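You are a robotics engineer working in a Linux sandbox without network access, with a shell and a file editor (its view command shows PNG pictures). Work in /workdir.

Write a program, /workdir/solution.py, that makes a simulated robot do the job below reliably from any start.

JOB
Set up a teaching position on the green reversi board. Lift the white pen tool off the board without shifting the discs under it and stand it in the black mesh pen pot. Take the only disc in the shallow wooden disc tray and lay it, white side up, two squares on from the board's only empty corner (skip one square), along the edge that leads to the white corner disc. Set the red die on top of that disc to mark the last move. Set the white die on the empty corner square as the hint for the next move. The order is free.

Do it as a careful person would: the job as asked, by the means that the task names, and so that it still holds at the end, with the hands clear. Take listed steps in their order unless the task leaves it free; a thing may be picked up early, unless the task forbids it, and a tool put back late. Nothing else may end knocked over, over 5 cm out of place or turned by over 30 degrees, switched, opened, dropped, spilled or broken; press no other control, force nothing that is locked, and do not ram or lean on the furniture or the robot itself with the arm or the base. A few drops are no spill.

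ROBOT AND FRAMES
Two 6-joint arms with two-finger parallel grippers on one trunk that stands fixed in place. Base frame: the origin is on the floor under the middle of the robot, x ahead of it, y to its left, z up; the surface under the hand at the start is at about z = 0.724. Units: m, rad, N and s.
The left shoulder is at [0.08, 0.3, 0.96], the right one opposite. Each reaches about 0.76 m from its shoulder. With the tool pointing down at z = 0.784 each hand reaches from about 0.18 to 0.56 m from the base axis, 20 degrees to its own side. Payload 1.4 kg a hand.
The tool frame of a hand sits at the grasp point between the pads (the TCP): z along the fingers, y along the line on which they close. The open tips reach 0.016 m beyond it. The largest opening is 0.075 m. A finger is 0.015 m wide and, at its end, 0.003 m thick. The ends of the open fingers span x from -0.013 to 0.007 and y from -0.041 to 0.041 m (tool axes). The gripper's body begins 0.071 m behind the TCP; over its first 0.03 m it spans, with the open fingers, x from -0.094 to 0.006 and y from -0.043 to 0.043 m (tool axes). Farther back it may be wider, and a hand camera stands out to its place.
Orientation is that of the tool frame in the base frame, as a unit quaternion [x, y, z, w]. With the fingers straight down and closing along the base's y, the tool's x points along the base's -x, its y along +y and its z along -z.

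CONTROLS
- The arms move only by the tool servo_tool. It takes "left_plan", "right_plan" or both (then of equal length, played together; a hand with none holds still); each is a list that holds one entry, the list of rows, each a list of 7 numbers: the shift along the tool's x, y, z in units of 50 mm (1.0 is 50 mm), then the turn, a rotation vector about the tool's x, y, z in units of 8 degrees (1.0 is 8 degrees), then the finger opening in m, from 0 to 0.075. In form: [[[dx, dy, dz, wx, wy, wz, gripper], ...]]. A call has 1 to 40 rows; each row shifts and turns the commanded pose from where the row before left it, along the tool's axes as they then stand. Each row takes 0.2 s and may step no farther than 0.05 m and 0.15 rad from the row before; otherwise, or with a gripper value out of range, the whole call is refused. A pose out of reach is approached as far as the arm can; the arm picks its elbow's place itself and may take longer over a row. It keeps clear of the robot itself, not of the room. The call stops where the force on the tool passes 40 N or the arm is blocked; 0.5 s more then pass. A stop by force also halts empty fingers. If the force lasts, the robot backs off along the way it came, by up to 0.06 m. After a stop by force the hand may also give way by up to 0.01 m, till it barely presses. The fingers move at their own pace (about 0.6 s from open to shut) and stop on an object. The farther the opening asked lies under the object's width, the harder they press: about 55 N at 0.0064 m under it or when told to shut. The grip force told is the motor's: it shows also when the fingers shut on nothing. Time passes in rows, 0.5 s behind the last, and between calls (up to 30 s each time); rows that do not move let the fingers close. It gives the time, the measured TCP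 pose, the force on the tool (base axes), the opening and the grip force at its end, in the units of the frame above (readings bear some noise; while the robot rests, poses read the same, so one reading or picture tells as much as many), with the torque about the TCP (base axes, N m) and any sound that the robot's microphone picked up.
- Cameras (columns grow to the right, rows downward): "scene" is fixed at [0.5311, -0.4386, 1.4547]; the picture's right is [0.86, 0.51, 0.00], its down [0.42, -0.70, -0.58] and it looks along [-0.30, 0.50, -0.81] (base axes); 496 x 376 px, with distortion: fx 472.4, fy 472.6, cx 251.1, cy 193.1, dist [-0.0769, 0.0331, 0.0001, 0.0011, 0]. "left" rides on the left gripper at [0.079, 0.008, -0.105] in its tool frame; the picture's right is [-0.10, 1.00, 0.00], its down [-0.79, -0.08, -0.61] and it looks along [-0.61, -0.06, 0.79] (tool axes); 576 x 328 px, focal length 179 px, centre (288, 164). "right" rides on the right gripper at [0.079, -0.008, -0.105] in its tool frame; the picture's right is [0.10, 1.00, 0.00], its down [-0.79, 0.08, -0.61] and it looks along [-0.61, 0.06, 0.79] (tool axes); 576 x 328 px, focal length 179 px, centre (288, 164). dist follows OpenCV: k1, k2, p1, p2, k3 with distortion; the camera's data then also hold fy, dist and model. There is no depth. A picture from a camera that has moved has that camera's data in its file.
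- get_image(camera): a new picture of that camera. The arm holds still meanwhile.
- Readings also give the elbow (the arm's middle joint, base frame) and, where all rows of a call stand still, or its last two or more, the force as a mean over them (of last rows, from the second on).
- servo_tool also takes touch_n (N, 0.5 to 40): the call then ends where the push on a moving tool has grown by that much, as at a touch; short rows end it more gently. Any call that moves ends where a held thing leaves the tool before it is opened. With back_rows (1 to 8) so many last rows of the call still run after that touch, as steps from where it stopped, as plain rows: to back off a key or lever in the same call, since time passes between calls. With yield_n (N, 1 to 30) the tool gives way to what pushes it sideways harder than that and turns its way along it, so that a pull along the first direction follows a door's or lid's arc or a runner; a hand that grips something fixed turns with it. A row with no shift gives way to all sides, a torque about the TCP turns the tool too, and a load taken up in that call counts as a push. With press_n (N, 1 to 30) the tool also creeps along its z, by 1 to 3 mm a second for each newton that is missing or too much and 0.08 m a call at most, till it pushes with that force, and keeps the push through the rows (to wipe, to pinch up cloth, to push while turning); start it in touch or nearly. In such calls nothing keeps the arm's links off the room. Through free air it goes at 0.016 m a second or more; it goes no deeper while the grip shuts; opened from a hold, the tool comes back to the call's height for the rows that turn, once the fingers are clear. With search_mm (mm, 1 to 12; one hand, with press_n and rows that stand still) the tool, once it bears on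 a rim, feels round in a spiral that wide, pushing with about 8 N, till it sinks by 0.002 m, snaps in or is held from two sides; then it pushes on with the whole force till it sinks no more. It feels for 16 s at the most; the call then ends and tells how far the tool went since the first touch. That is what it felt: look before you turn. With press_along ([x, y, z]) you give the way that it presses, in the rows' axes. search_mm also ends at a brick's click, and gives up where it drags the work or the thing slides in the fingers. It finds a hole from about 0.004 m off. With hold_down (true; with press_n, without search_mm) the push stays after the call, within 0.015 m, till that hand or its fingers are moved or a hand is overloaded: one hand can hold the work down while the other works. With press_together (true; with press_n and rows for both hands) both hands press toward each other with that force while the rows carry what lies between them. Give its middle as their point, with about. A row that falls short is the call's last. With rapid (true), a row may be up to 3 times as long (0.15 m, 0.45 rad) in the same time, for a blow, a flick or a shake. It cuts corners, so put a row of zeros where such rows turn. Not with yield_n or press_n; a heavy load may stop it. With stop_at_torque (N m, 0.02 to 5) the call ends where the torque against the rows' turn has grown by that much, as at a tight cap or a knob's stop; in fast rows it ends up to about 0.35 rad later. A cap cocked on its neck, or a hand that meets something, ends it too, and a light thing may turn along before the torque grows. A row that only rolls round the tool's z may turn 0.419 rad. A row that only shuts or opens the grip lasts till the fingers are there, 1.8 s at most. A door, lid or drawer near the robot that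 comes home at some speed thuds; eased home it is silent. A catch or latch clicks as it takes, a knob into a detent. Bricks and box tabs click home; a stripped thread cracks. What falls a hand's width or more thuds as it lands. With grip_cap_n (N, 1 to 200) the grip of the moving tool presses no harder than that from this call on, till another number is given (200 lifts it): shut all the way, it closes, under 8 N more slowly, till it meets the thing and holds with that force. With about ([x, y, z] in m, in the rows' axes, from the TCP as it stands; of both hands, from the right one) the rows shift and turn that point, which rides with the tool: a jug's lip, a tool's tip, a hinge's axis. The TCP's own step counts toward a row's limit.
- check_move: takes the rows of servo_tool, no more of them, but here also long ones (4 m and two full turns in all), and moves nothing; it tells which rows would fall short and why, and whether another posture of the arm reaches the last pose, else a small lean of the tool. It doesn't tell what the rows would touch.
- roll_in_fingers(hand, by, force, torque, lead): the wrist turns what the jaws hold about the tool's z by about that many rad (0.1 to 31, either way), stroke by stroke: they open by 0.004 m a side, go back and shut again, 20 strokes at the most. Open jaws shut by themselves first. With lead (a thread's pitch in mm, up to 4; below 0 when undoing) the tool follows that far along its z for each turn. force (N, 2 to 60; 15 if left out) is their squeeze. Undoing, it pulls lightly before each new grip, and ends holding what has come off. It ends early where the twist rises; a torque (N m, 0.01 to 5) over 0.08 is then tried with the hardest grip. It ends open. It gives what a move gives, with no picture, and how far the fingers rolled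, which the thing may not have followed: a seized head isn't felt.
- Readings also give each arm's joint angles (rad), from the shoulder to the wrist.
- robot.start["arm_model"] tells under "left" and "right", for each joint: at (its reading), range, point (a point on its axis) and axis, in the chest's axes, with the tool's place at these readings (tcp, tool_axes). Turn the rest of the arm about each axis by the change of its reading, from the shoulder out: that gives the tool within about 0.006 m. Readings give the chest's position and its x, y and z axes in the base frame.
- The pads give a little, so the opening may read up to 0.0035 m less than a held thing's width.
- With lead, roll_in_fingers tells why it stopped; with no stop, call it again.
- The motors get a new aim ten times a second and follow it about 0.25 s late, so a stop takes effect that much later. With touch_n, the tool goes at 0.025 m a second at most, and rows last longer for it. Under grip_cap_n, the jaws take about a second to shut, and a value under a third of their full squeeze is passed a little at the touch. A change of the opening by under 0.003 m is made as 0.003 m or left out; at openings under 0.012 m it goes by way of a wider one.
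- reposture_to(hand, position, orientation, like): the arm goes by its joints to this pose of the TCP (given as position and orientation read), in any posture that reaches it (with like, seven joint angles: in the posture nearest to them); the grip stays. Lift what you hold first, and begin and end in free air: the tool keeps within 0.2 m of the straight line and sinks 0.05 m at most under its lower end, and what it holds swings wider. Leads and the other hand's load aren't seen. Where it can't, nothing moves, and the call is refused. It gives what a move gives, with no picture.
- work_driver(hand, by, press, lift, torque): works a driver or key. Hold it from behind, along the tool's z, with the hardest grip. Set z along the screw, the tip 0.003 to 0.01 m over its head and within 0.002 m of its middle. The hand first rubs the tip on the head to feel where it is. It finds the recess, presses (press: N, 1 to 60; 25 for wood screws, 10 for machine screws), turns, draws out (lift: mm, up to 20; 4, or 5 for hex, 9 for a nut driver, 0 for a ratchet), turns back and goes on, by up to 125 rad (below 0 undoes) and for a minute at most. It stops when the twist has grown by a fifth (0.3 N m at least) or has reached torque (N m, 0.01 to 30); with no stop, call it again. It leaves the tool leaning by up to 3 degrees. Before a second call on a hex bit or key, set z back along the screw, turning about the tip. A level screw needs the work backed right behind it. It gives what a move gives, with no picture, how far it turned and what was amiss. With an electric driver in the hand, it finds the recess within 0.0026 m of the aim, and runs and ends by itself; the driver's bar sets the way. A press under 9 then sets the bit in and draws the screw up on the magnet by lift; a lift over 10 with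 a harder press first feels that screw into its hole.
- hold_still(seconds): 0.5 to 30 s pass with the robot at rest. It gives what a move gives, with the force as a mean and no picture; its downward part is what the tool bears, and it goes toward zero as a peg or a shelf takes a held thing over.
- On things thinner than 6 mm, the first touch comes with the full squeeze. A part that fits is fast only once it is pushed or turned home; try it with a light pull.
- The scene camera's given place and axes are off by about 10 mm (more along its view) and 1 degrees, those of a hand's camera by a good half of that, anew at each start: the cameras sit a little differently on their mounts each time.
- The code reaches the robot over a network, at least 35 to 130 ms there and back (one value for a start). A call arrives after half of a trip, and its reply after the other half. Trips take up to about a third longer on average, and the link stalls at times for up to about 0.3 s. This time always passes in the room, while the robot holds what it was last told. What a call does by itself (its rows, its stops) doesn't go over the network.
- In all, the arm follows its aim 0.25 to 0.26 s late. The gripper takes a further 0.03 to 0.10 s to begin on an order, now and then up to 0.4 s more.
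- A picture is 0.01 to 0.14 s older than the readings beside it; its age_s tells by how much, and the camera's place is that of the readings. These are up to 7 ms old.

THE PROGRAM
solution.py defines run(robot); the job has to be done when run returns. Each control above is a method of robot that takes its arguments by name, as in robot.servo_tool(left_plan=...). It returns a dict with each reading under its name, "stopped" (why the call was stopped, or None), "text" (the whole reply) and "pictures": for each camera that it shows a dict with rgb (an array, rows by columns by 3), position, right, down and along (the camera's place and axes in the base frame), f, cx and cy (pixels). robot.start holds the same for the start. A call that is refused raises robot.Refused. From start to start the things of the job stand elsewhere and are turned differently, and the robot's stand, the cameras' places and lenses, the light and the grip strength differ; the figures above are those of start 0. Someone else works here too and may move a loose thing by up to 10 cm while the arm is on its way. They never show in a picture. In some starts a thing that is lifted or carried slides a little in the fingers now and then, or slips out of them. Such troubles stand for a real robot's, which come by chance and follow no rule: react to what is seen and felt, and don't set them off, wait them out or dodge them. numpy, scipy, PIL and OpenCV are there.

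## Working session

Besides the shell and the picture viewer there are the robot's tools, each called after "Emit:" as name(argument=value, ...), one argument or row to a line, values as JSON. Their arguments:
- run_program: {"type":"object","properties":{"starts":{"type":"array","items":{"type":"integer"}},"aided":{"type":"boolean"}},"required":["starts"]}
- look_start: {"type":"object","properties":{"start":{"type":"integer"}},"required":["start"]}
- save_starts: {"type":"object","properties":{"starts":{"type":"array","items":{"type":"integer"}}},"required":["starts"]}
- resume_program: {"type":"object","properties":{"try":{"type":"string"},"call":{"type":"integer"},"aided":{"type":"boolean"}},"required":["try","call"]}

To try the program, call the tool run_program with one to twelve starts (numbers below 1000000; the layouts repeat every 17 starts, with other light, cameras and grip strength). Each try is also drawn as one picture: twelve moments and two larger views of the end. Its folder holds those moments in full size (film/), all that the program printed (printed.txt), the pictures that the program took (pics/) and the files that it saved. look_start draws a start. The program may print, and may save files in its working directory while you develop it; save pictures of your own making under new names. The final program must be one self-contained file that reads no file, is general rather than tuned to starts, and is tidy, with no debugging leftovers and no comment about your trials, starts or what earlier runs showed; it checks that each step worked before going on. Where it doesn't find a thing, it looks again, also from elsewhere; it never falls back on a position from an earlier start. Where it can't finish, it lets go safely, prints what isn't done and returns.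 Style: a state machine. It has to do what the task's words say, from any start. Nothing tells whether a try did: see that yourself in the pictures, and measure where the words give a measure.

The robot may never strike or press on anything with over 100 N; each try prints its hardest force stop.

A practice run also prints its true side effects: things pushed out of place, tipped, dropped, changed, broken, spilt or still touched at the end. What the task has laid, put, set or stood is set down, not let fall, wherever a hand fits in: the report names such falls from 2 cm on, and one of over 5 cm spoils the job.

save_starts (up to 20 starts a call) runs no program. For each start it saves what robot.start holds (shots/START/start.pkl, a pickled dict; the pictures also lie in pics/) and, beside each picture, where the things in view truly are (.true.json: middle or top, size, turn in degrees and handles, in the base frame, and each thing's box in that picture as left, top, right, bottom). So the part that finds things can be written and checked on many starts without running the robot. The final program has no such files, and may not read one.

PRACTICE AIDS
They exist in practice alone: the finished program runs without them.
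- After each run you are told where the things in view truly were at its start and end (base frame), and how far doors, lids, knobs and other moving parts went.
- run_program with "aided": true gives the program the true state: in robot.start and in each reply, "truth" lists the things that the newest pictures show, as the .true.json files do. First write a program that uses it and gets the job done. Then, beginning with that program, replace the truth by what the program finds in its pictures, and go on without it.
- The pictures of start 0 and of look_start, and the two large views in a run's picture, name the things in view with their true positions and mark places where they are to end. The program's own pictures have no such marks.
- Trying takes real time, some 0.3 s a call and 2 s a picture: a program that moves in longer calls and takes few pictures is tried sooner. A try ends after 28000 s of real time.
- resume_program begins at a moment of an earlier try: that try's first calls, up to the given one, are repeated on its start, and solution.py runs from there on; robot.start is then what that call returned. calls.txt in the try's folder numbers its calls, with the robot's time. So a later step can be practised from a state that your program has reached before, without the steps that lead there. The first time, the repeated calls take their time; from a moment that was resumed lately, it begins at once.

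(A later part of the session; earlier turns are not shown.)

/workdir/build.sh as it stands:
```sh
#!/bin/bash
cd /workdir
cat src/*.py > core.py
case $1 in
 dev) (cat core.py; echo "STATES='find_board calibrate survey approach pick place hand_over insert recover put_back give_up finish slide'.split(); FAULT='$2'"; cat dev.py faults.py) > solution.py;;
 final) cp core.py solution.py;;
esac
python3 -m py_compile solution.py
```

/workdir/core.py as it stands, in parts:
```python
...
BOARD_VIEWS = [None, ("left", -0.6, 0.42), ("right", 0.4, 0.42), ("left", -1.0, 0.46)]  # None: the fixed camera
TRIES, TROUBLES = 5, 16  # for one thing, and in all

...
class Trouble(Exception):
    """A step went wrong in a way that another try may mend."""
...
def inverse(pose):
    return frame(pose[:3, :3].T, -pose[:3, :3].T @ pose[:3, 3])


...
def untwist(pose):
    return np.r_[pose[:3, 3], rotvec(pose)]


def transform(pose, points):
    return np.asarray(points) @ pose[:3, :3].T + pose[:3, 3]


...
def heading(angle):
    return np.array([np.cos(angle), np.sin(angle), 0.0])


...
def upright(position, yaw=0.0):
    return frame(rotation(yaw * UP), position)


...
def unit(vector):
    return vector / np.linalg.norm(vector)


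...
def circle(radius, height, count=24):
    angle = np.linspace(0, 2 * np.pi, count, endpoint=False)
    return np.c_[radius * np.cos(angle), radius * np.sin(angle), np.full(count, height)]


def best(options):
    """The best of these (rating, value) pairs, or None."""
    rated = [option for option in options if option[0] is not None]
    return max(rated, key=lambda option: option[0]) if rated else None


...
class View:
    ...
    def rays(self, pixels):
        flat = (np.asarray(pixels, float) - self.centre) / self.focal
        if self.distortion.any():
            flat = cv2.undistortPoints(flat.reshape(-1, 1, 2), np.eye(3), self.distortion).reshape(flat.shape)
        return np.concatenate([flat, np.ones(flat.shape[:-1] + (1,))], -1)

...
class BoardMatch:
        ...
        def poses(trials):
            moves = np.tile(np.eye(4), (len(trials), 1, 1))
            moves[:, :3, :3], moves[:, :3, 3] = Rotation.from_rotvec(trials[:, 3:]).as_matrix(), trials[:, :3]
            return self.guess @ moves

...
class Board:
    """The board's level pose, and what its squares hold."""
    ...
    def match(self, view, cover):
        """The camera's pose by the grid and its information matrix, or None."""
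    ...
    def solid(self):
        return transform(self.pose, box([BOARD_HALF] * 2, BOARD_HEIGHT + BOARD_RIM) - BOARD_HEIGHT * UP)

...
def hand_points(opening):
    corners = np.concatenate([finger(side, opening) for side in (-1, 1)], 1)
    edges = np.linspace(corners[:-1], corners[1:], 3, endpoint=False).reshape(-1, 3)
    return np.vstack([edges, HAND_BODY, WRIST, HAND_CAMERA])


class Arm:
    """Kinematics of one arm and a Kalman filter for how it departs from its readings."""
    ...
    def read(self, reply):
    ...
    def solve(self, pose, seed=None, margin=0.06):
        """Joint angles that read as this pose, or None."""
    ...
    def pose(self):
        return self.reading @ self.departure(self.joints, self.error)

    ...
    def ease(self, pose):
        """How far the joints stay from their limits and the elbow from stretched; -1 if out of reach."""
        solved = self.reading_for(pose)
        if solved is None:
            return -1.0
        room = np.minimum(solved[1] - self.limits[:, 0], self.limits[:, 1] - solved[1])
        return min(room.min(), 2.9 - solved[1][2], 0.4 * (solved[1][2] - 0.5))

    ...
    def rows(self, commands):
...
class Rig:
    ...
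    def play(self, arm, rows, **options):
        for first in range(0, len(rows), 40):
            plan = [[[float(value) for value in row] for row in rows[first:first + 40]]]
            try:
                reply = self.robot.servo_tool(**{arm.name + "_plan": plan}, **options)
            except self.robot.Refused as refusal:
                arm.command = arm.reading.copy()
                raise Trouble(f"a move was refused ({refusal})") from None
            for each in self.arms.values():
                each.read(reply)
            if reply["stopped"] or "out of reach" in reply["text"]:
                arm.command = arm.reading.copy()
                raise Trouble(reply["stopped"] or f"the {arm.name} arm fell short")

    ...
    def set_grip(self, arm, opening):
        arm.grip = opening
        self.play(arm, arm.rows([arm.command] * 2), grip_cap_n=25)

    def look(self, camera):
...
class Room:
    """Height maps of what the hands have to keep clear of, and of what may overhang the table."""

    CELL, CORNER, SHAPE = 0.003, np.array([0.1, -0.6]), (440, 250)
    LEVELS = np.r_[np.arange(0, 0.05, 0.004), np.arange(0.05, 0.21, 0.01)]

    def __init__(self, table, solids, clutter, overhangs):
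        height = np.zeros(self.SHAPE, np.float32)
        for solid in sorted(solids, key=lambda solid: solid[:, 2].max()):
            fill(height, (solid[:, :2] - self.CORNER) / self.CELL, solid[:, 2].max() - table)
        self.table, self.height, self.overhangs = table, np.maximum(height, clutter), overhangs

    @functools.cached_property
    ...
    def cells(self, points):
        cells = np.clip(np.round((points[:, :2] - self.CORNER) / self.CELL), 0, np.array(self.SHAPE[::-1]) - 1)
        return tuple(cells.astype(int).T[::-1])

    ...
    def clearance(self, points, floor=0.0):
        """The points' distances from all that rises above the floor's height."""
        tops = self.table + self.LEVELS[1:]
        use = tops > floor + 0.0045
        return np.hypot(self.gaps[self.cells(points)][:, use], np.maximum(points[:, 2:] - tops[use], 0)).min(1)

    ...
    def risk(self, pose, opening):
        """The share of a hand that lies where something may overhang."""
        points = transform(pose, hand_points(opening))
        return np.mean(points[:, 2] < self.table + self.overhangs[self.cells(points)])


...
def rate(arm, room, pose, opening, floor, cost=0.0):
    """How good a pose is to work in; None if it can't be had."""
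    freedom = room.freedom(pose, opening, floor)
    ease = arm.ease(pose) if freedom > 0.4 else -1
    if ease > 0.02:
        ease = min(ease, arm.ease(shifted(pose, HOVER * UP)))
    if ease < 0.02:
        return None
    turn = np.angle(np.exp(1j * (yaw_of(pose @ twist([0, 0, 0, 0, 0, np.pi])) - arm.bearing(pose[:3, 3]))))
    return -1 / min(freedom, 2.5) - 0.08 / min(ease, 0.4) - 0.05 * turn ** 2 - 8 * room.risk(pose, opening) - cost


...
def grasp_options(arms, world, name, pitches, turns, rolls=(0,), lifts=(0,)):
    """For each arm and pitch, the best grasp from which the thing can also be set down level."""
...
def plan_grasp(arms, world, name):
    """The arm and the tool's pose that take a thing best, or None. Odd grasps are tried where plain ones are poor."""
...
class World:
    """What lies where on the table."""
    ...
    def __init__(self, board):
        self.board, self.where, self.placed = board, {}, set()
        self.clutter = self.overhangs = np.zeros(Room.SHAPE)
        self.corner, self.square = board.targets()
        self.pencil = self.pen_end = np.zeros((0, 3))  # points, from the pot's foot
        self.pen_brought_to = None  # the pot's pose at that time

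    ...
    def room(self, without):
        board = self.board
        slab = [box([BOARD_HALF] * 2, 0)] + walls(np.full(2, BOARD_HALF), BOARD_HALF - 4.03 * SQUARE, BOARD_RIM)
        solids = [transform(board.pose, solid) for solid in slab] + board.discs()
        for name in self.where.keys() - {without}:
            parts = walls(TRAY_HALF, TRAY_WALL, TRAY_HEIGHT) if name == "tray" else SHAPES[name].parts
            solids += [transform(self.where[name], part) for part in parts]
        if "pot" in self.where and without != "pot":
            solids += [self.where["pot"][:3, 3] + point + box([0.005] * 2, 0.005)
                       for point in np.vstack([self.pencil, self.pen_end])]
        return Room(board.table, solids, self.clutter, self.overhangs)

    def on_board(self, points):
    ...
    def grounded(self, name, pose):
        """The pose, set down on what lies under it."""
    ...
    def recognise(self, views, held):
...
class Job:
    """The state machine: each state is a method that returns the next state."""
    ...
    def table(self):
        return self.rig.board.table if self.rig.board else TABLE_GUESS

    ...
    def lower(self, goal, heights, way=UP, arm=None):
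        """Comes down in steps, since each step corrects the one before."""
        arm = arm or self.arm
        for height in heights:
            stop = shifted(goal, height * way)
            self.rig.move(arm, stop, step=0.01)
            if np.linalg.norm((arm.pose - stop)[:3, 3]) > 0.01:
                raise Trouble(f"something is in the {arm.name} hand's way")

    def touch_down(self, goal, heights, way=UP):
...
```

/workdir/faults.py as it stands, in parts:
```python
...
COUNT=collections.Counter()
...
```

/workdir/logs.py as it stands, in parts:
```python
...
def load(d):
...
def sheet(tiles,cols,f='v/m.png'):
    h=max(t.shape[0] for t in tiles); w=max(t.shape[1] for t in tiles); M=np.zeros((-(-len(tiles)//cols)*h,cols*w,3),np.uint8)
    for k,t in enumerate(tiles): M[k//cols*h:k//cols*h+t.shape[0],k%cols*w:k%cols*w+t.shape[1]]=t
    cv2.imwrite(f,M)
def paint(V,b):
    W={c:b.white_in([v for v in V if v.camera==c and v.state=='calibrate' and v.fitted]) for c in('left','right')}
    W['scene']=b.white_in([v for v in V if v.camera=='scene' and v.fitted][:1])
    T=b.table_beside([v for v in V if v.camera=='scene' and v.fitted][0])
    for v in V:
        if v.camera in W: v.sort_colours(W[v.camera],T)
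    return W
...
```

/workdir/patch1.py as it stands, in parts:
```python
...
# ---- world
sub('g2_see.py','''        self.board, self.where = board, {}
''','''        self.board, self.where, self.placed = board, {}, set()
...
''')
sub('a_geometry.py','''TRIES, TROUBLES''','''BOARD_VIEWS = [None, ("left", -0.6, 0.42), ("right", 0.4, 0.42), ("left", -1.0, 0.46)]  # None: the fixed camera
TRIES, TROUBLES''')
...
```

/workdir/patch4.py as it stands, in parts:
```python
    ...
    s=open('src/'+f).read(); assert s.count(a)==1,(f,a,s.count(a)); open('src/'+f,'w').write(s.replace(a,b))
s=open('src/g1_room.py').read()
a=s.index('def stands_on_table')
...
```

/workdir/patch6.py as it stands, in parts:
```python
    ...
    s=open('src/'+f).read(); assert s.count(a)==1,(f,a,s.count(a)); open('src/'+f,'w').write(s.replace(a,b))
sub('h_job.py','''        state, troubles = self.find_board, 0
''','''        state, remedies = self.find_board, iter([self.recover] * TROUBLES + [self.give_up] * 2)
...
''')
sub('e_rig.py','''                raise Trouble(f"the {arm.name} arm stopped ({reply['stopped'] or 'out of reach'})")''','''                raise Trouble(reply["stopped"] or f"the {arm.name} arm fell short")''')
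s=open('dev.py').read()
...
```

View /workdir/v/m.png

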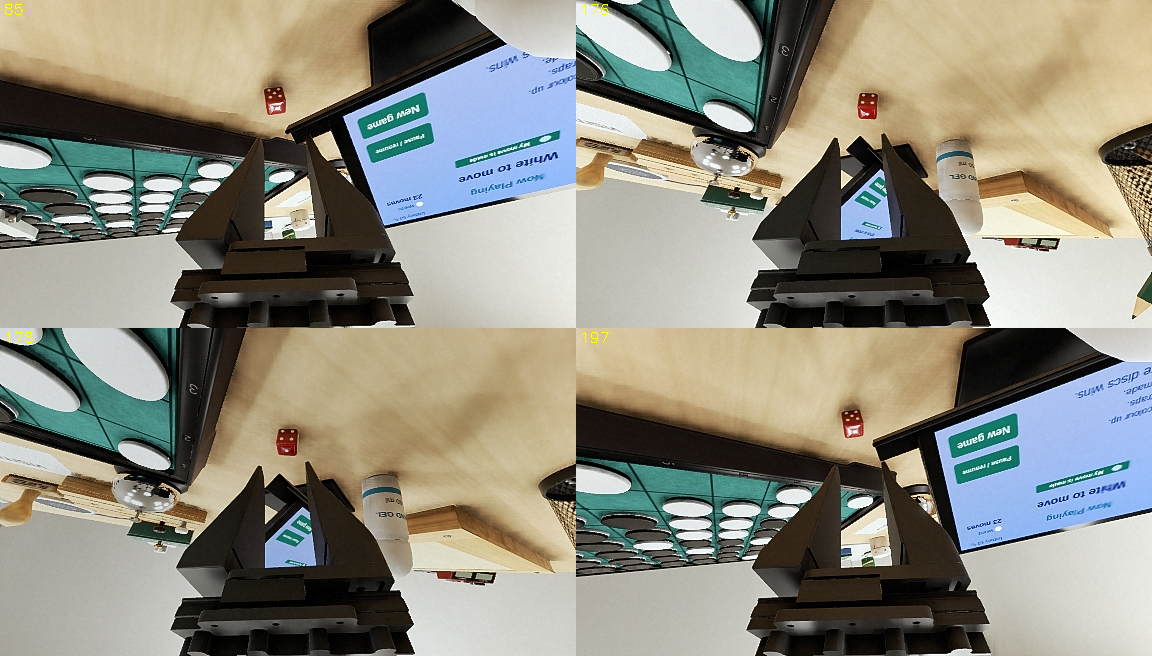

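View /workdir/v/m2.png

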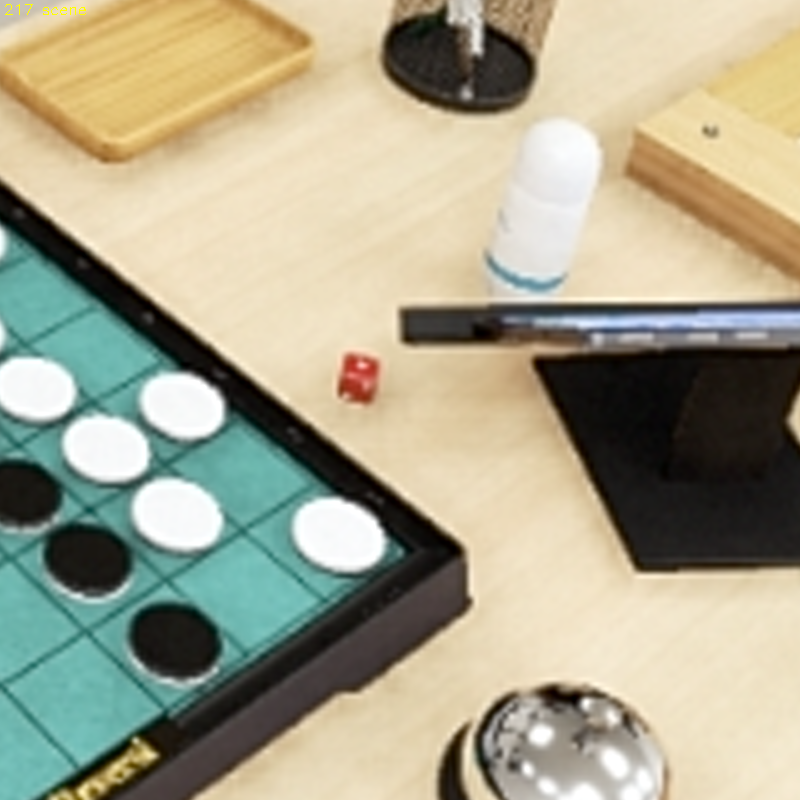

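```bash
cd /workdir; grep -n "^18[2-6]\b" runs/024_start1001/calls.txt | cut -c1-400; sed -n 1,3p runs/024_start1001/calls.txt | cut -c1-300; grep "\[18[3-6]\]" runs/024_start1001/trace.txt | cut -c1-300; cat mkworlds.py; cat stress.py
```

```text
182:182 341.1 s servo_tool
183:183 342.4 s servo_tool
184:184 344.3 s servo_tool
185:185 346.2 s servo_tool
186:186 347.4 s servo_tool
1 3.0 s servo_tool
2 5.4 s servo_tool
3 5.5 s get_image
   [184] text ["left hand out of reach, approached as far as the arm can: row 1 (row 1: the arm can't take that pose from this posture; short by 0.0 m and 0.052 rad)"]
   [186] t347 left 5 rows to [582.5  96.8 788.2] err [ -6.9   3.1 -11.4] F [ 1.  -0.1 -1.4] open 39.6
from logs import *
out={}
for d in sorted(glob.glob('runs/014_start*'))+['runs/012_start0','runs/012_start3','runs/012_start100','runs/011_start106','runs/011_start110','runs/011_start109','runs/011_start107']:
    if '118' in d: continue
    V,b,A=load(d); paint(V,b); w=World(b)
    S=[v for v in V if v.state=='survey'][:5]
    w.recognise(S,None)
    out[d]=(b.__dict__,{k:v for k,v in w.__dict__.items() if k!='board'},A); print(d,list(w.where),len(w.clutter))
pickle.dump(out,open('worlds.pkl','wb'))
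from logs import *
W=pickle.load(open('worlds.pkl','rb'))
def make(d):
    bd,wd,A=W[d]; b=Board(bd['pose']); b.__dict__.update(bd); w=World(b); w.__dict__.update(copy.deepcopy(wd)); arms={}
    for h in A:
        a=Arm.__new__(Arm); a.__dict__.update(A[h]); arms[h]=a
    return w,arms
def displaced(w,name,rng,gap=0.003,far=0.1):
    room=w.room(name); p0=w.where[name]
    for _ in range(500):
        r=rng.uniform(0.03,far); p=shifted(p0,r*heading(rng.uniform(0,6.3)))@upright([0,0,0],rng.uniform(-.2,.2))
        if abs(w.grounded(name,p)[2,3]-w.grounded(name,p0)[2,3])>0.001: continue
        pts=transform(p,THINGS[name].points if name in THINGS else SHAPES[name].points); pts[:,2]=p[2,3]+0.002
        pts=np.vstack([pts,p[:3,3]+[0,0,0.002]])
        if p[0,3]>w.board.solid()[:,0].min()+0.01 and room.clearance(pts,p[2,3]).min()>=gap+0.002: return p
if __name__=='__main__':
    name=sys.argv[1]; N=int(sys.argv[2]); rng=np.random.default_rng(int(sys.argv[3]) if len(sys.argv)>3 else 0); bad=[]; t=time.time()
    for k in range(N):
        d=list(W)[k%len(W)]; w,arms=make(d)
        if name!='disc': w.where['disc']=upright(w.target('disc'))
        p=displaced(w,name,rng,far=0.08)
        if p is None: continue
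        w.where[name]=p
        if plan_grasp(arms,w,name) is None:
            print('slide' if name!='pen' and plan_slide(arms,w,name) else 'NONE',end=' ')
            loc=transform(inverse(w.where['tray']),p[:3,3]) if name=='disc' else p[:3,3]
            print(d,loc*1e3,'yaw %.0f'%np.degrees(yaw_of(p)),'gap %.0f'%(1e3*w.room(name).clearance(p[None,:3,3],p[2,3])[0])); bad.append((d,p))
    print(name,len(bad),'of',N,'%.1f s each'%((time.time()-t)/N)); pickle.dump(bad,open('bad_%s.pkl'%name.split()[0],'wb'))
```

```bash
cd /workdir; cat > an59.py <<'EOF'
from logs import *
V,b,A=load('runs/024_start1001'); paint(V,b)
def get(c): return [v for v in V if v.call==c][0]
def tri(obs):
    M=np.zeros((3,3)); r=np.zeros(3)
    for v,p in obs:
        d=unit(v.pose[:3,:3]@v.rays(np.array(p,float))); P=np.eye(3)-np.outer(d,d); M+=P; r+=P@v.pose[:3,3]
    return np.linalg.solve(M,r)
print('ledge corner',tri([(get(85),(287,131)),(get(176),(848-576,150)),(get(178),(267,487-328)),(get(197),(874-576,441-328))])*1e3, 'table',b.table)
w=World(b); S=[v for v in V if 75<v.call<=82]; w.recognise(S,None)
print({k:x[:3,3]*1e3 for k,x in w.where.items()})
R=w.room('red die')
def img(h):
    x0,x1,y0,y1=[int((v-c)/0.003) for v,c in((0.5,0.1),(0.8,0.1),(0.0,-0.6),(0.3,-0.6))]
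    I=cv2.applyColorMap(np.uint8(np.clip(h[y0:y1,x0:x1]/0.15*255,0,255)),cv2.COLORMAP_JET); I=cv2.resize(I,None,fx=5,fy=5,interpolation=0)
    p=w.where['red die'][:3,3]; cv2.circle(I,(int((p[0]-0.5)/0.003*5),int((p[1]-0.0)/0.003*5)),10,(255,255,255),2); return I
sheet([img(R.height),img(R.overhangs)],2)
EOF
python3 an59.py
```

```text
ledge corner [606.7  92.5 764.2] table 0.7266811244021143
{'pot': array([464.3, 325.6, 726.7]), 'tray': array([373.4, 187.4, 726.7]), 'bottle': array([593.2, 208.2, 726.7]), 'red die': array([593.1,  93.2, 726.7]), 'pen': array([ 401.7, -173.7,  757. ]), 'disc': array([443.4,  -7.2, 750.7]), 'white die': array([486.2, 234.9, 726.7])}
```

View /workdir/v/m.png

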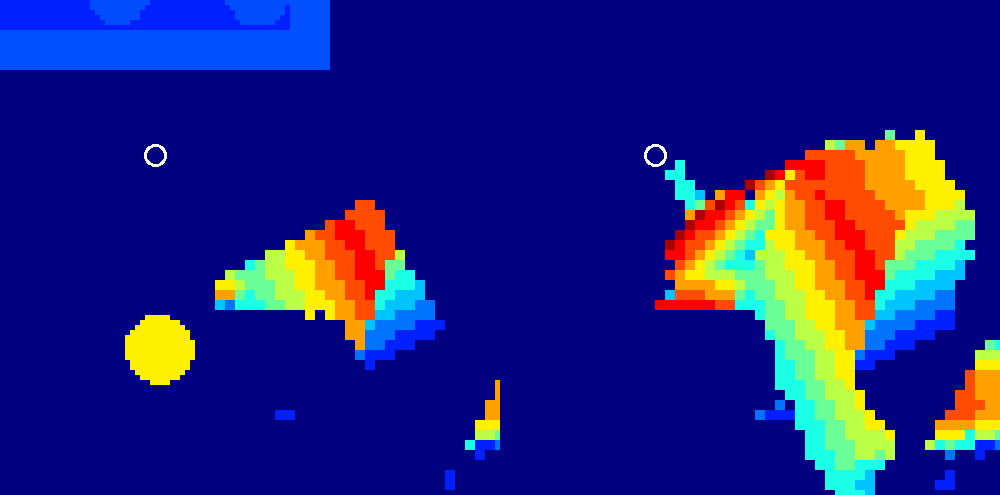

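```bash
cd /workdir; sed -n '104,108p;135,139p;180,187p' runs/024_start1001/calls.txt; python3 - <<'EOF'
import glob,re
import numpy as np
D=[]
for d in sorted(glob.glob('runs/02[34]_start*')):
    T={int(l.split()[0]):float(l.split()[1]) for l in open(d+'/calls.txt')}
    L=open(d+'/trace.txt').read().split('\n')
    for i,l in enumerate(L):
        if l.startswith('== pick'):
            cs=[]
            for m in L[i+1:i+9]:
                if not m.startswith('   ['): break
                cs.append(int(re.match(r'   \[(\d+)\]',m).group(1)))
            g=[c for c in range(cs[0],cs[-1]) if c not in cs]
            if g: D.append((round(T[g[0]]-T[g[0]-1],1),l.split()[2],d[-4:]))
for n in ('disc','red','white','pen'): print(n,sorted(t for t,m,_ in D if m==n))
EOF
```

```text
104 206.9 s servo_tool
105 208.1 s servo_tool
106 209.7 s servo_tool
107 211.9 s servo_tool
108 215.2 s servo_tool
135 258.1 s servo_tool
136 259.3 s servo_tool
137 261.0 s servo_tool
138 263.2 s servo_tool
139 269.1 s servo_tool
180 338.8 s servo_tool
181 339.9 s servo_tool
182 341.1 s servo_tool
183 342.4 s servo_tool
184 344.3 s servo_tool
185 346.2 s servo_tool
186 347.4 s servo_tool
187 352.7 s servo_tool
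disc [1.6, 1.6, 1.6, 1.7, 1.7, 1.7, 1.7, 1.8, 1.8, 1.8, 1.8, 1.8, 1.8, 1.8, 1.8, 1.8, 1.9, 1.9, 1.9, 2.0, 2.0, 2.0, 2.0, 2.0, 2.2]
red [1.6, 1.6, 1.6, 1.6, 1.6, 1.7, 1.7, 1.7, 1.7, 1.7, 1.8, 1.8, 1.8, 1.8, 1.8, 1.8, 1.8, 1.9, 1.9, 1.9, 1.9, 2.0, 2.0]
white [1.6, 1.6, 1.6, 1.8, 1.8, 1.8, 1.8, 1.8, 1.8, 1.8, 1.8, 1.8, 1.8, 1.8, 1.8, 1.8, 1.9, 1.9, 1.9, 2.0, 2.0, 2.0, 2.0, 2.1]
pen [1.5, 1.6, 1.6, 1.7, 1.7, 1.7, 1.8, 1.8, 1.8, 1.8, 1.8, 1.8, 1.8, 1.8, 1.9, 1.9, 1.9, 1.9, 1.9, 2.0, 2.0, 2.1, 2.1, 2.1, 2.2, 2.3]
```

```bash
cd /workdir; cp -r src src_024; cat > an60.py <<'EOF'
from logs import *
import re
# worlds from recent logs (first survey)
out={}
seen=set()
for d in sorted(glob.glob('runs/02[34]_start*')):
    s=int(d.split('start')[1])
    if s%17 in seen: continue
    seen.add(s%17)
    V,b,A=load(d); paint(V,b); w=World(b)
    S=[]
    for v in V:
        if v.state=='survey': S.append(v)
        elif S: break
    w.recognise(S,None)
    out[d]=(b.__dict__,{k:v for k,v in w.__dict__.items() if k!='board'},A); print(d,s%17,list(w.where),len(S))
pickle.dump(out,open('worlds.pkl','wb'))
t=[]
for d,(bd,wd,A) in out.items():
    b=Board(bd['pose']); b.__dict__.update(bd); w=World(b); w.__dict__.update(wd); R=w.room(None)
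    x0,x1,y0,y1=[int((v-c)/0.003) for v,c in((0.3,0.1),(0.8,0.1),(-0.1,-0.6),(0.5,-0.6))]
    I=np.zeros((y1-y0,x1-x0,3),np.uint8); I[...,2]=np.uint8(np.clip(R.overhangs[y0:y1,x0:x1]/0.15*200+55*(R.overhangs[y0:y1,x0:x1]>0),0,255)); I[...,1]=np.uint8(np.clip(R.height[y0:y1,x0:x1]/0.15*170+85*(R.height[y0:y1,x0:x1]>0),0,255))
    I=cv2.resize(I,None,fx=1.5,fy=1.5,interpolation=0); cv2.putText(I,d[-4:],(3,14),0,0.5,(255,255,255),1); t.append(I)
sheet(t,6)
EOF
python3 an60.py
```

```text
runs/023_start136 0 ['pot', 'tray', 'bottle', 'red die', 'pen', 'disc', 'white die'] 5
runs/023_start137 1 ['pot', 'tray', 'bottle', 'red die', 'pen', 'disc', 'white die'] 5
runs/023_start138 2 ['pot', 'tray', 'bottle', 'red die', 'pen', 'disc', 'white die'] 5
runs/023_start139 3 ['pot', 'tray', 'bottle', 'red die', 'pen', 'disc', 'white die'] 5
runs/023_start140 4 ['pot', 'tray', 'bottle', 'red die', 'pen', 'disc', 'white die'] 5
runs/023_start141 5 ['pot', 'tray', 'bottle', 'red die', 'pen', 'disc', 'white die'] 5
runs/023_start142 6 ['pot', 'tray', 'bottle', 'red die', 'pen', 'disc', 'white die'] 5
runs/023_start143 7 ['pot', 'tray', 'bottle', 'red die', 'pen', 'disc', 'white die'] 5
runs/023_start144 8 ['pot', 'tray', 'bottle', 'red die', 'pen', 'disc', 'white die'] 5
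runs/023_start145 9 ['pot', 'tray', 'bottle', 'red die', 'pen', 'disc', 'white die'] 5
runs/023_start146 10 ['pot', 'tray', 'bottle', 'red die', 'pen', 'disc', 'white die'] 5
runs/023_start147 11 ['pot', 'tray', 'bottle', 'red die', 'pen', 'disc', 'white die'] 5
runs/024_start1001 15 ['pot', 'tray', 'bottle', 'red die', 'pen', 'disc', 'white die'] 5
runs/024_start1002 16 ['pot', 'tray', 'bottle', 'red die', 'pen', 'disc', 'white die'] 5
```

View /workdir/v/m.png

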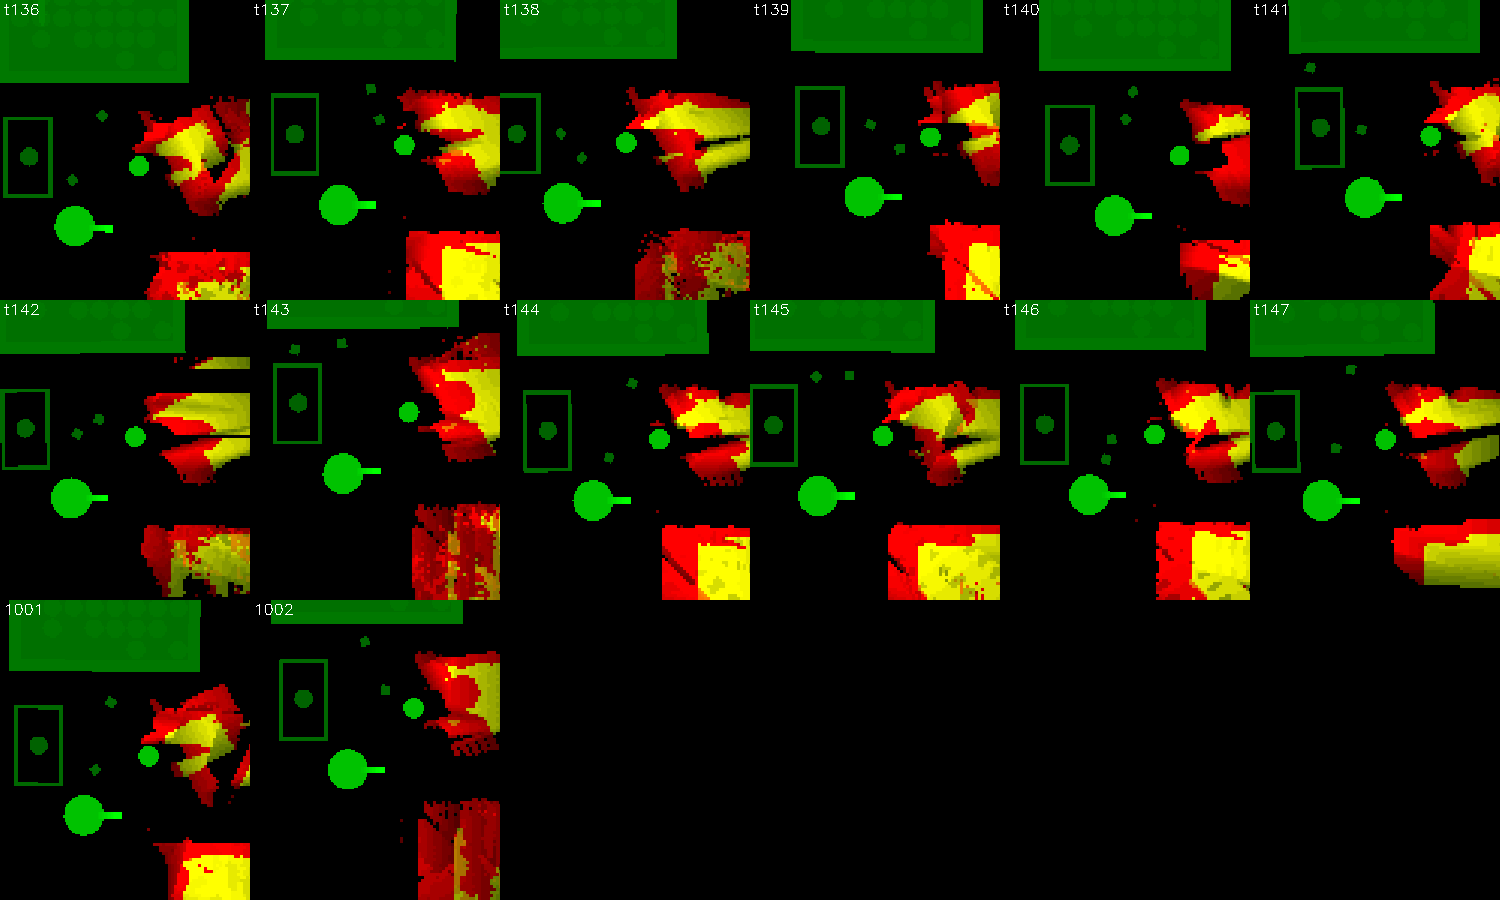

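```bash
cd /workdir; cat > patch7.py <<'EOF'
def sub(f,a,b):
    s=open('src/'+f).read(); assert s.count(a)==1,(f,a,s.count(a)); open('src/'+f,'w').write(s.replace(a,b))
sub('g1_room.py','''    """Height maps of what the hands have to keep clear of, and of what may overhang the table."""
''','''    """Height maps of what the hands have to keep clear of and of what may overhang; snags are blocked poses."""
''')
sub('g1_room.py','solids, clutter, overhangs):','solids, clutter, overhangs, snags):')
sub('g1_room.py','''        self.table, self.height, self.overhangs = table, np.maximum(height, clutter), overhangs
''','''        self.table, self.height, self.snags = table, np.maximum(height, clutter), snags
        self.overhangs = cv2.dilate(overhangs, np.ones((5, 5)))
''')
sub('g1_room.py','''        """The share of a hand that lies where something may overhang."""
        points = transform(pose, hand_points(opening))
        return np.mean(points[:, 2] < self.table + self.overhangs[self.cells(points)])
''','''        """Grows with the share of a hand that lies where something may overhang, and near a snag."""
        points = transform(pose, hand_points(opening))
        share = np.mean(points[:, 2] < self.table + self.overhangs[self.cells(points)])
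        offsets = (untwist(inverse(snag) @ pose) / np.repeat([0.03, 0.6], 3) for snag in self.snags)
        return 6 * np.sqrt(share) + 2 * sum(np.exp(-offset @ offset) for offset in offsets)
''')
sub('g1_room.py','- 8 * room.risk(pose, opening) - cost','- room.risk(pose, opening) - cost')
sub('g2_see.py','self.clutter, self.overhangs)\n','self.clutter, self.overhangs, self.snags)\n')
sub('g2_see.py','self.board, self.where, self.placed = board, {}, set()','self.board, self.where, self.placed, self.snags = board, {}, set(), []')
sub('h_job.py','''> 0.01:
                raise Trouble(f"something''','''> 0.01:
                self.world.snags.append(goal)
                raise Trouble(f"something''')
sub('e_rig.py','''        arm.grip = opening
        self.play(arm, arm.rows([arm.command] * 2), grip_cap_n=25)
''','''        """Moves the fingers and waits until they are there or rest on something."""
        arm.grip = opening
        for _ in range(4):
            before = arm.opening
            self.play(arm, arm.rows([arm.command] * 2), grip_cap_n=25)
            if min(abs(arm.opening - opening), abs(arm.opening - before)) < 0.0015:
                break
''')
sub('e_rig.py','''                arm.command = arm.reading.copy()
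                raise Trouble(reply["stopped"] or f"the {arm.name} arm fell short")
''','''                arm.command = arm.reading.copy()
                if reply["stopped"] or not np.allclose(np.array(rows)[:, :6], 0):
                    raise Trouble(reply["stopped"] or f"the {arm.name} arm fell short")
''')
sub('a_geometry.py','TRIES, TROUBLES = 5, 16','TRIES, TROUBLES = 7, 20')
EOF
python3 patch7.py; cp core.py core_024.py; ./build.sh dev; cat > an61.py <<'EOF'
from logs import *
import core_024
def arms_of(A,C):
    out={}
    for h in A:
        a=C.Arm.__new__(C.Arm); a.__dict__.update(A[h]); out[h]=a
    return out
import core
V,b,A=load('runs/024_start1001'); paint(V,b)
for lo,hi in((75,82),(165,173),(186,194),(200,208)):
    w=World(b); S=[v for v in V if lo<v.call<=hi]; w.recognise(S,None)
    for k in range(3):
        t=time.time(); arm,g=plan_grasp(arms_of(A,core),w,'red die')
        print(hi,k,arm.name,'y yaw %.0f'%np.degrees(np.arctan2(g[1,1],g[0,1])),'z',g[:3,2]*100,'ease %.2f'%arm.ease(g),'risk %.2f'%w.room('red die').risk(g,0.032),'ledge gap %.0f'%(1e3*np.linalg.norm((lambda p:p[p[:,2]<0.77])(transform(g,hand_points(0.032)))[:,None,:2]-np.linspace([0.6067,0.0925],[0.66,0.19],30),axis=2).min()),'%.1fs'%(time.time()-t))
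        w.snags.append(g)
EOF
python3 an61.py
```

```text
82 0 left y yaw 116 z [ 52.8  12.8 -84. ] ease 0.26 risk 0.69 ledge gap 7 12.8s
82 1 left y yaw 41 z [ 52.5 -24.5 -81.5] ease 0.34 risk 2.26 ledge gap 2 12.8s
82 2 left y yaw 161 z [ 47.2  20.  -85.8] ease 0.29 risk 2.19 ledge gap 0 13.0s
173 0 left y yaw 129 z [ 42.   17.8 -89. ] ease 0.15 risk 1.19 ledge gap 3 13.4s
173 1 left y yaw 39 z [ 51.4 -26.6 -81.5] ease 0.34 risk 2.28 ledge gap 2 13.9s
173 2 left y yaw 84 z [ 52.7  -5.7 -84.8] ease 0.27 risk 2.87 ledge gap 11 14.1s
194 0 left y yaw 130 z [ 41.7  18.5 -89. ] ease 0.15 risk 0.40 ledge gap 3 1.1s
194 1 left y yaw 40 z [ 47.1 -17.8 -86.4] ease 0.27 risk 2.18 ledge gap 1 14.7s
194 2 left y yaw 130 z [ 41.7  18.5 -89. ] ease 0.15 risk 2.40 ledge gap 3 13.9s
208 0 left y yaw 130 z [ 41.7  18.5 -89. ] ease 0.15 risk 0.69 ledge gap 3 1.0s
208 1 left y yaw 40 z [ 47.1 -17.8 -86.4] ease 0.27 risk 1.87 ledge gap 1 13.7s
208 2 left y yaw 115 z [ 57.9   1.  -81.5] ease 0.33 risk 1.45 ledge gap 8 13.9s
```

```bash
cd /workdir; cat faults.py; sed -n 150,218p src/c_board.py
```

```text
# ================= fault injection (development only) =================
import collections
COUNT=collections.Counter()
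if 'noscene' in FAULT:
    _gi=Proxy.get_image
    def gi(s,**k):
        r=_gi(s,**k)
        if k['camera']=='scene':
            p=r['pictures']['scene']; p['rgb']=np.full_like(np.asarray(p['rgb']),90)
        return r
    Proxy.get_image=gi
def failing(n,times,key=lambda s:s.name,when=lambda s:True):
    f=getattr(Job,n)
    def g(self,*a):
        if when(self) and COUNT[n,key(self)]<times:
            COUNT[n,key(self)]+=1; raise Trouble('injected in %s'%n)
        return f(self,*a)
    setattr(Job,n,g)
if 'putback' in FAULT:
    _lw0=Job.lower
    def lw0(self,goal,heights,*a):
        if DEV.state=='place' and heights[0]==0.003 and self.name!='white die' and COUNT['sd',self.name]<3:
            COUNT['sd',self.name]+=1; raise Trouble('injected before set_down')
        return _lw0(self,goal,heights,*a)
    Job.lower=lw0
    _sg=Rig.set_grip
    def sg(self,arm,opening):
        if DEV.state=='hand_over' and opening==0 and COUNT['ho']<3:
            COUNT['ho']+=1; raise Trouble('injected before taking')
        return _sg(self,arm,opening)
    Rig.set_grip=sg
if 'insert' in FAULT:
    _lw=Job.lower
    def lw(self,goal,heights,*a):
        if DEV.state=='insert' and heights[0]==0.065 and COUNT['in']<3:
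            COUNT['in']+=1; raise Trouble('injected in the mouth')
        return _lw(self,goal,heights,*a)
    Job.lower=lw
if 'potshift' in FAULT:
    _in=Job.insert
    def ins(self):
        if COUNT['ps']<1:
            COUNT['ps']+=1; self.world.where['pot']=shifted(self.world.where['pot'],[-0.03,0.03,0])
        return _in(self)
    Job.insert=ins

    def around(self, view, pose, offsets, height):
        return view.project(self.CELLS[:, None] + lattice(offsets, offsets, [height]), pose)

    def occupancy(self, view, pose):
        middle = self.around(view, pose, [-0.006, 0, 0.006], 0.003)
        felt = sample(view.green, middle).mean(1)
        corners = sample(view.green, self.around(view, pose, [-0.018, 0.018], 0)).mean(1)
        return np.select([felt > 0.7, (felt < 0.3) & (corners > 0.4) & view.inside(middle).all(1)], [1, -1], 0)

    def match(self, view, cover):
        """The camera's pose by the grid and its information matrix, or None."""
        matcher = BoardMatch(view, inverse(self.pose) @ view.pose, self.empty)
        sure = np.sqrt(np.diag(cover)[:3].sum()) < 0.004
        fit = (sure and matcher.refine(matcher.guess)) or matcher.search(2 * cover)
        if fit is None:
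            return None
        agreement = self.occupancy(view, fit[0]) * self.empty
        if (agreement < 0).sum() > 1 + 0.08 * (agreement > 0).sum():
            return None
        return self.pose @ fit[0], fit[1]

    def note(self, view):
        pose = inverse(self.pose) @ view.pose
        faces = self.around(view, pose, [-0.009, 0, 0.009], DISC_HEIGHT)
        self.votes.append(self.occupancy(view, pose) * ~sample(np.float32(view.hidden), faces).any(1))
        for cell in np.flatnonzero(self.votes[-1] < 0):
            self.lights[cell].append(np.sort(sample(view.rgb[..., 1], faces[cell]))[2])

    @property
    def light(self):
        """How bright the disc on each square looks in most pictures; NaN where none was seen."""
        return np.array([np.median(values) if values else np.nan for values in self.lights])

    def white_in(self, views):
        """The colour that the white discs have in these pictures."""
        faces = (self.CELLS[self.empty < 0][:, None] + circle(0.007, DISC_HEIGHT, 6)).reshape(-1, 3)
        colours = np.vstack([sample(view.rgb, view.project(transform(self.pose, faces))) for view in views])
        colours = colours[colours.min(1) > 0.85 * np.percentile(colours.min(1), 95)]
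        return np.median(colours[colours.max(1) <= np.percentile(colours.max(1), 50)], 0)

    def table_beside(self, view):
        """Points on the bare table: of the strips beside the board, the one that looks most like wood."""
        strip = lattice(np.arange(-0.16, 0.17, 0.008), BOARD_HALF + np.arange(0.02, 0.22, 0.008), [-BOARD_HEIGHT])
        strips = [transform(self.pose @ upright([0, 0, 0], quarter * np.pi / 2), strip) for quarter in range(4)]
        return max(strips, key=lambda points: (sample(view.rgb, view.project(points)) @ [1, 0, -1]).sum())

    def solid(self):
        return transform(self.pose, box([BOARD_HALF] * 2, BOARD_HEIGHT + BOARD_RIM) - BOARD_HEIGHT * UP)

    def discs(self, white_only=False):
        """The discs as convex sets of points."""
        chosen = self.empty <= 0
        if white_only:
            chosen &= ~(self.light < 0.75 * np.nanpercentile(self.light, 90))
        return [transform(self.pose, cell + DISC) for cell in self.CELLS[chosen]]

    def targets(self):
        """The only empty corner and the square two on toward the white corner, or None."""
        corners = [corner for corner in (0, 7, 56, 63) if self.empty[corner] > 0]
        if len(corners) != 1:
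            return None
        light, corner = self.light, corners[0]
        dark, bright = sorted([corner ^ 7, corner ^ 56], key=lambda other: light[other])
        if not light[bright] - light[dark] > 60:
            return None
        return corner, corner + (bright - corner) * 2 // 7
```

```bash
cd /workdir; cat >> faults.py <<'EOF'
if 'stash' in FAULT:
    STASH={}; RNG=np.random.default_rng()
    _tg=World.target
    World.target=lambda s,n: STASH[n] if n in STASH else _tg(s,n)
    _ap=Job.approach
    def ap(self):
        n,w=self.name,self.world
        if n in('red die','white die') and COUNT['st',n]<1:
            COUNT['st',n]+=1; room=w.room(n); p0=w.where[n][:3,3]
            eave=Room(w.board.table,[],w.overhangs,w.overhangs,[])
            for k in range(3000):
                p=p0+RNG.uniform(0.02,0.13)*heading(RNG.uniform(0,6.3))
                c=room.clearance(p[None],p[2])[0]; e=eave.clearance(p[None],p[2])[0]
                if c<0.013 or e<0.006 or p[0]<w.board.solid()[:,0].min()+0.01 or abs(w.grounded(n,upright(p))[2,3]-w.board.table)>0.001: continue
                if (e<0.016 if k<1500 and n=='red die' else min(c,e)<0.02):
                    STASH[n]=p
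                    if best(grasp_options([self.left],w,n,(14,26,38),range(0,360,90))): print('stash',n,p*1e3,'gaps %.0f %.0f'%(c*1e3,e*1e3)); break
                    del STASH[n]
        return _ap(self)
    Job.approach=ap
    _lg=Job.let_go
    def lg(self,*a):
        STASH.pop(self.name,None); return _lg(self,*a)
    Job.let_go=lg
EOF
./build.sh dev stash
```

```text
(no output)
```

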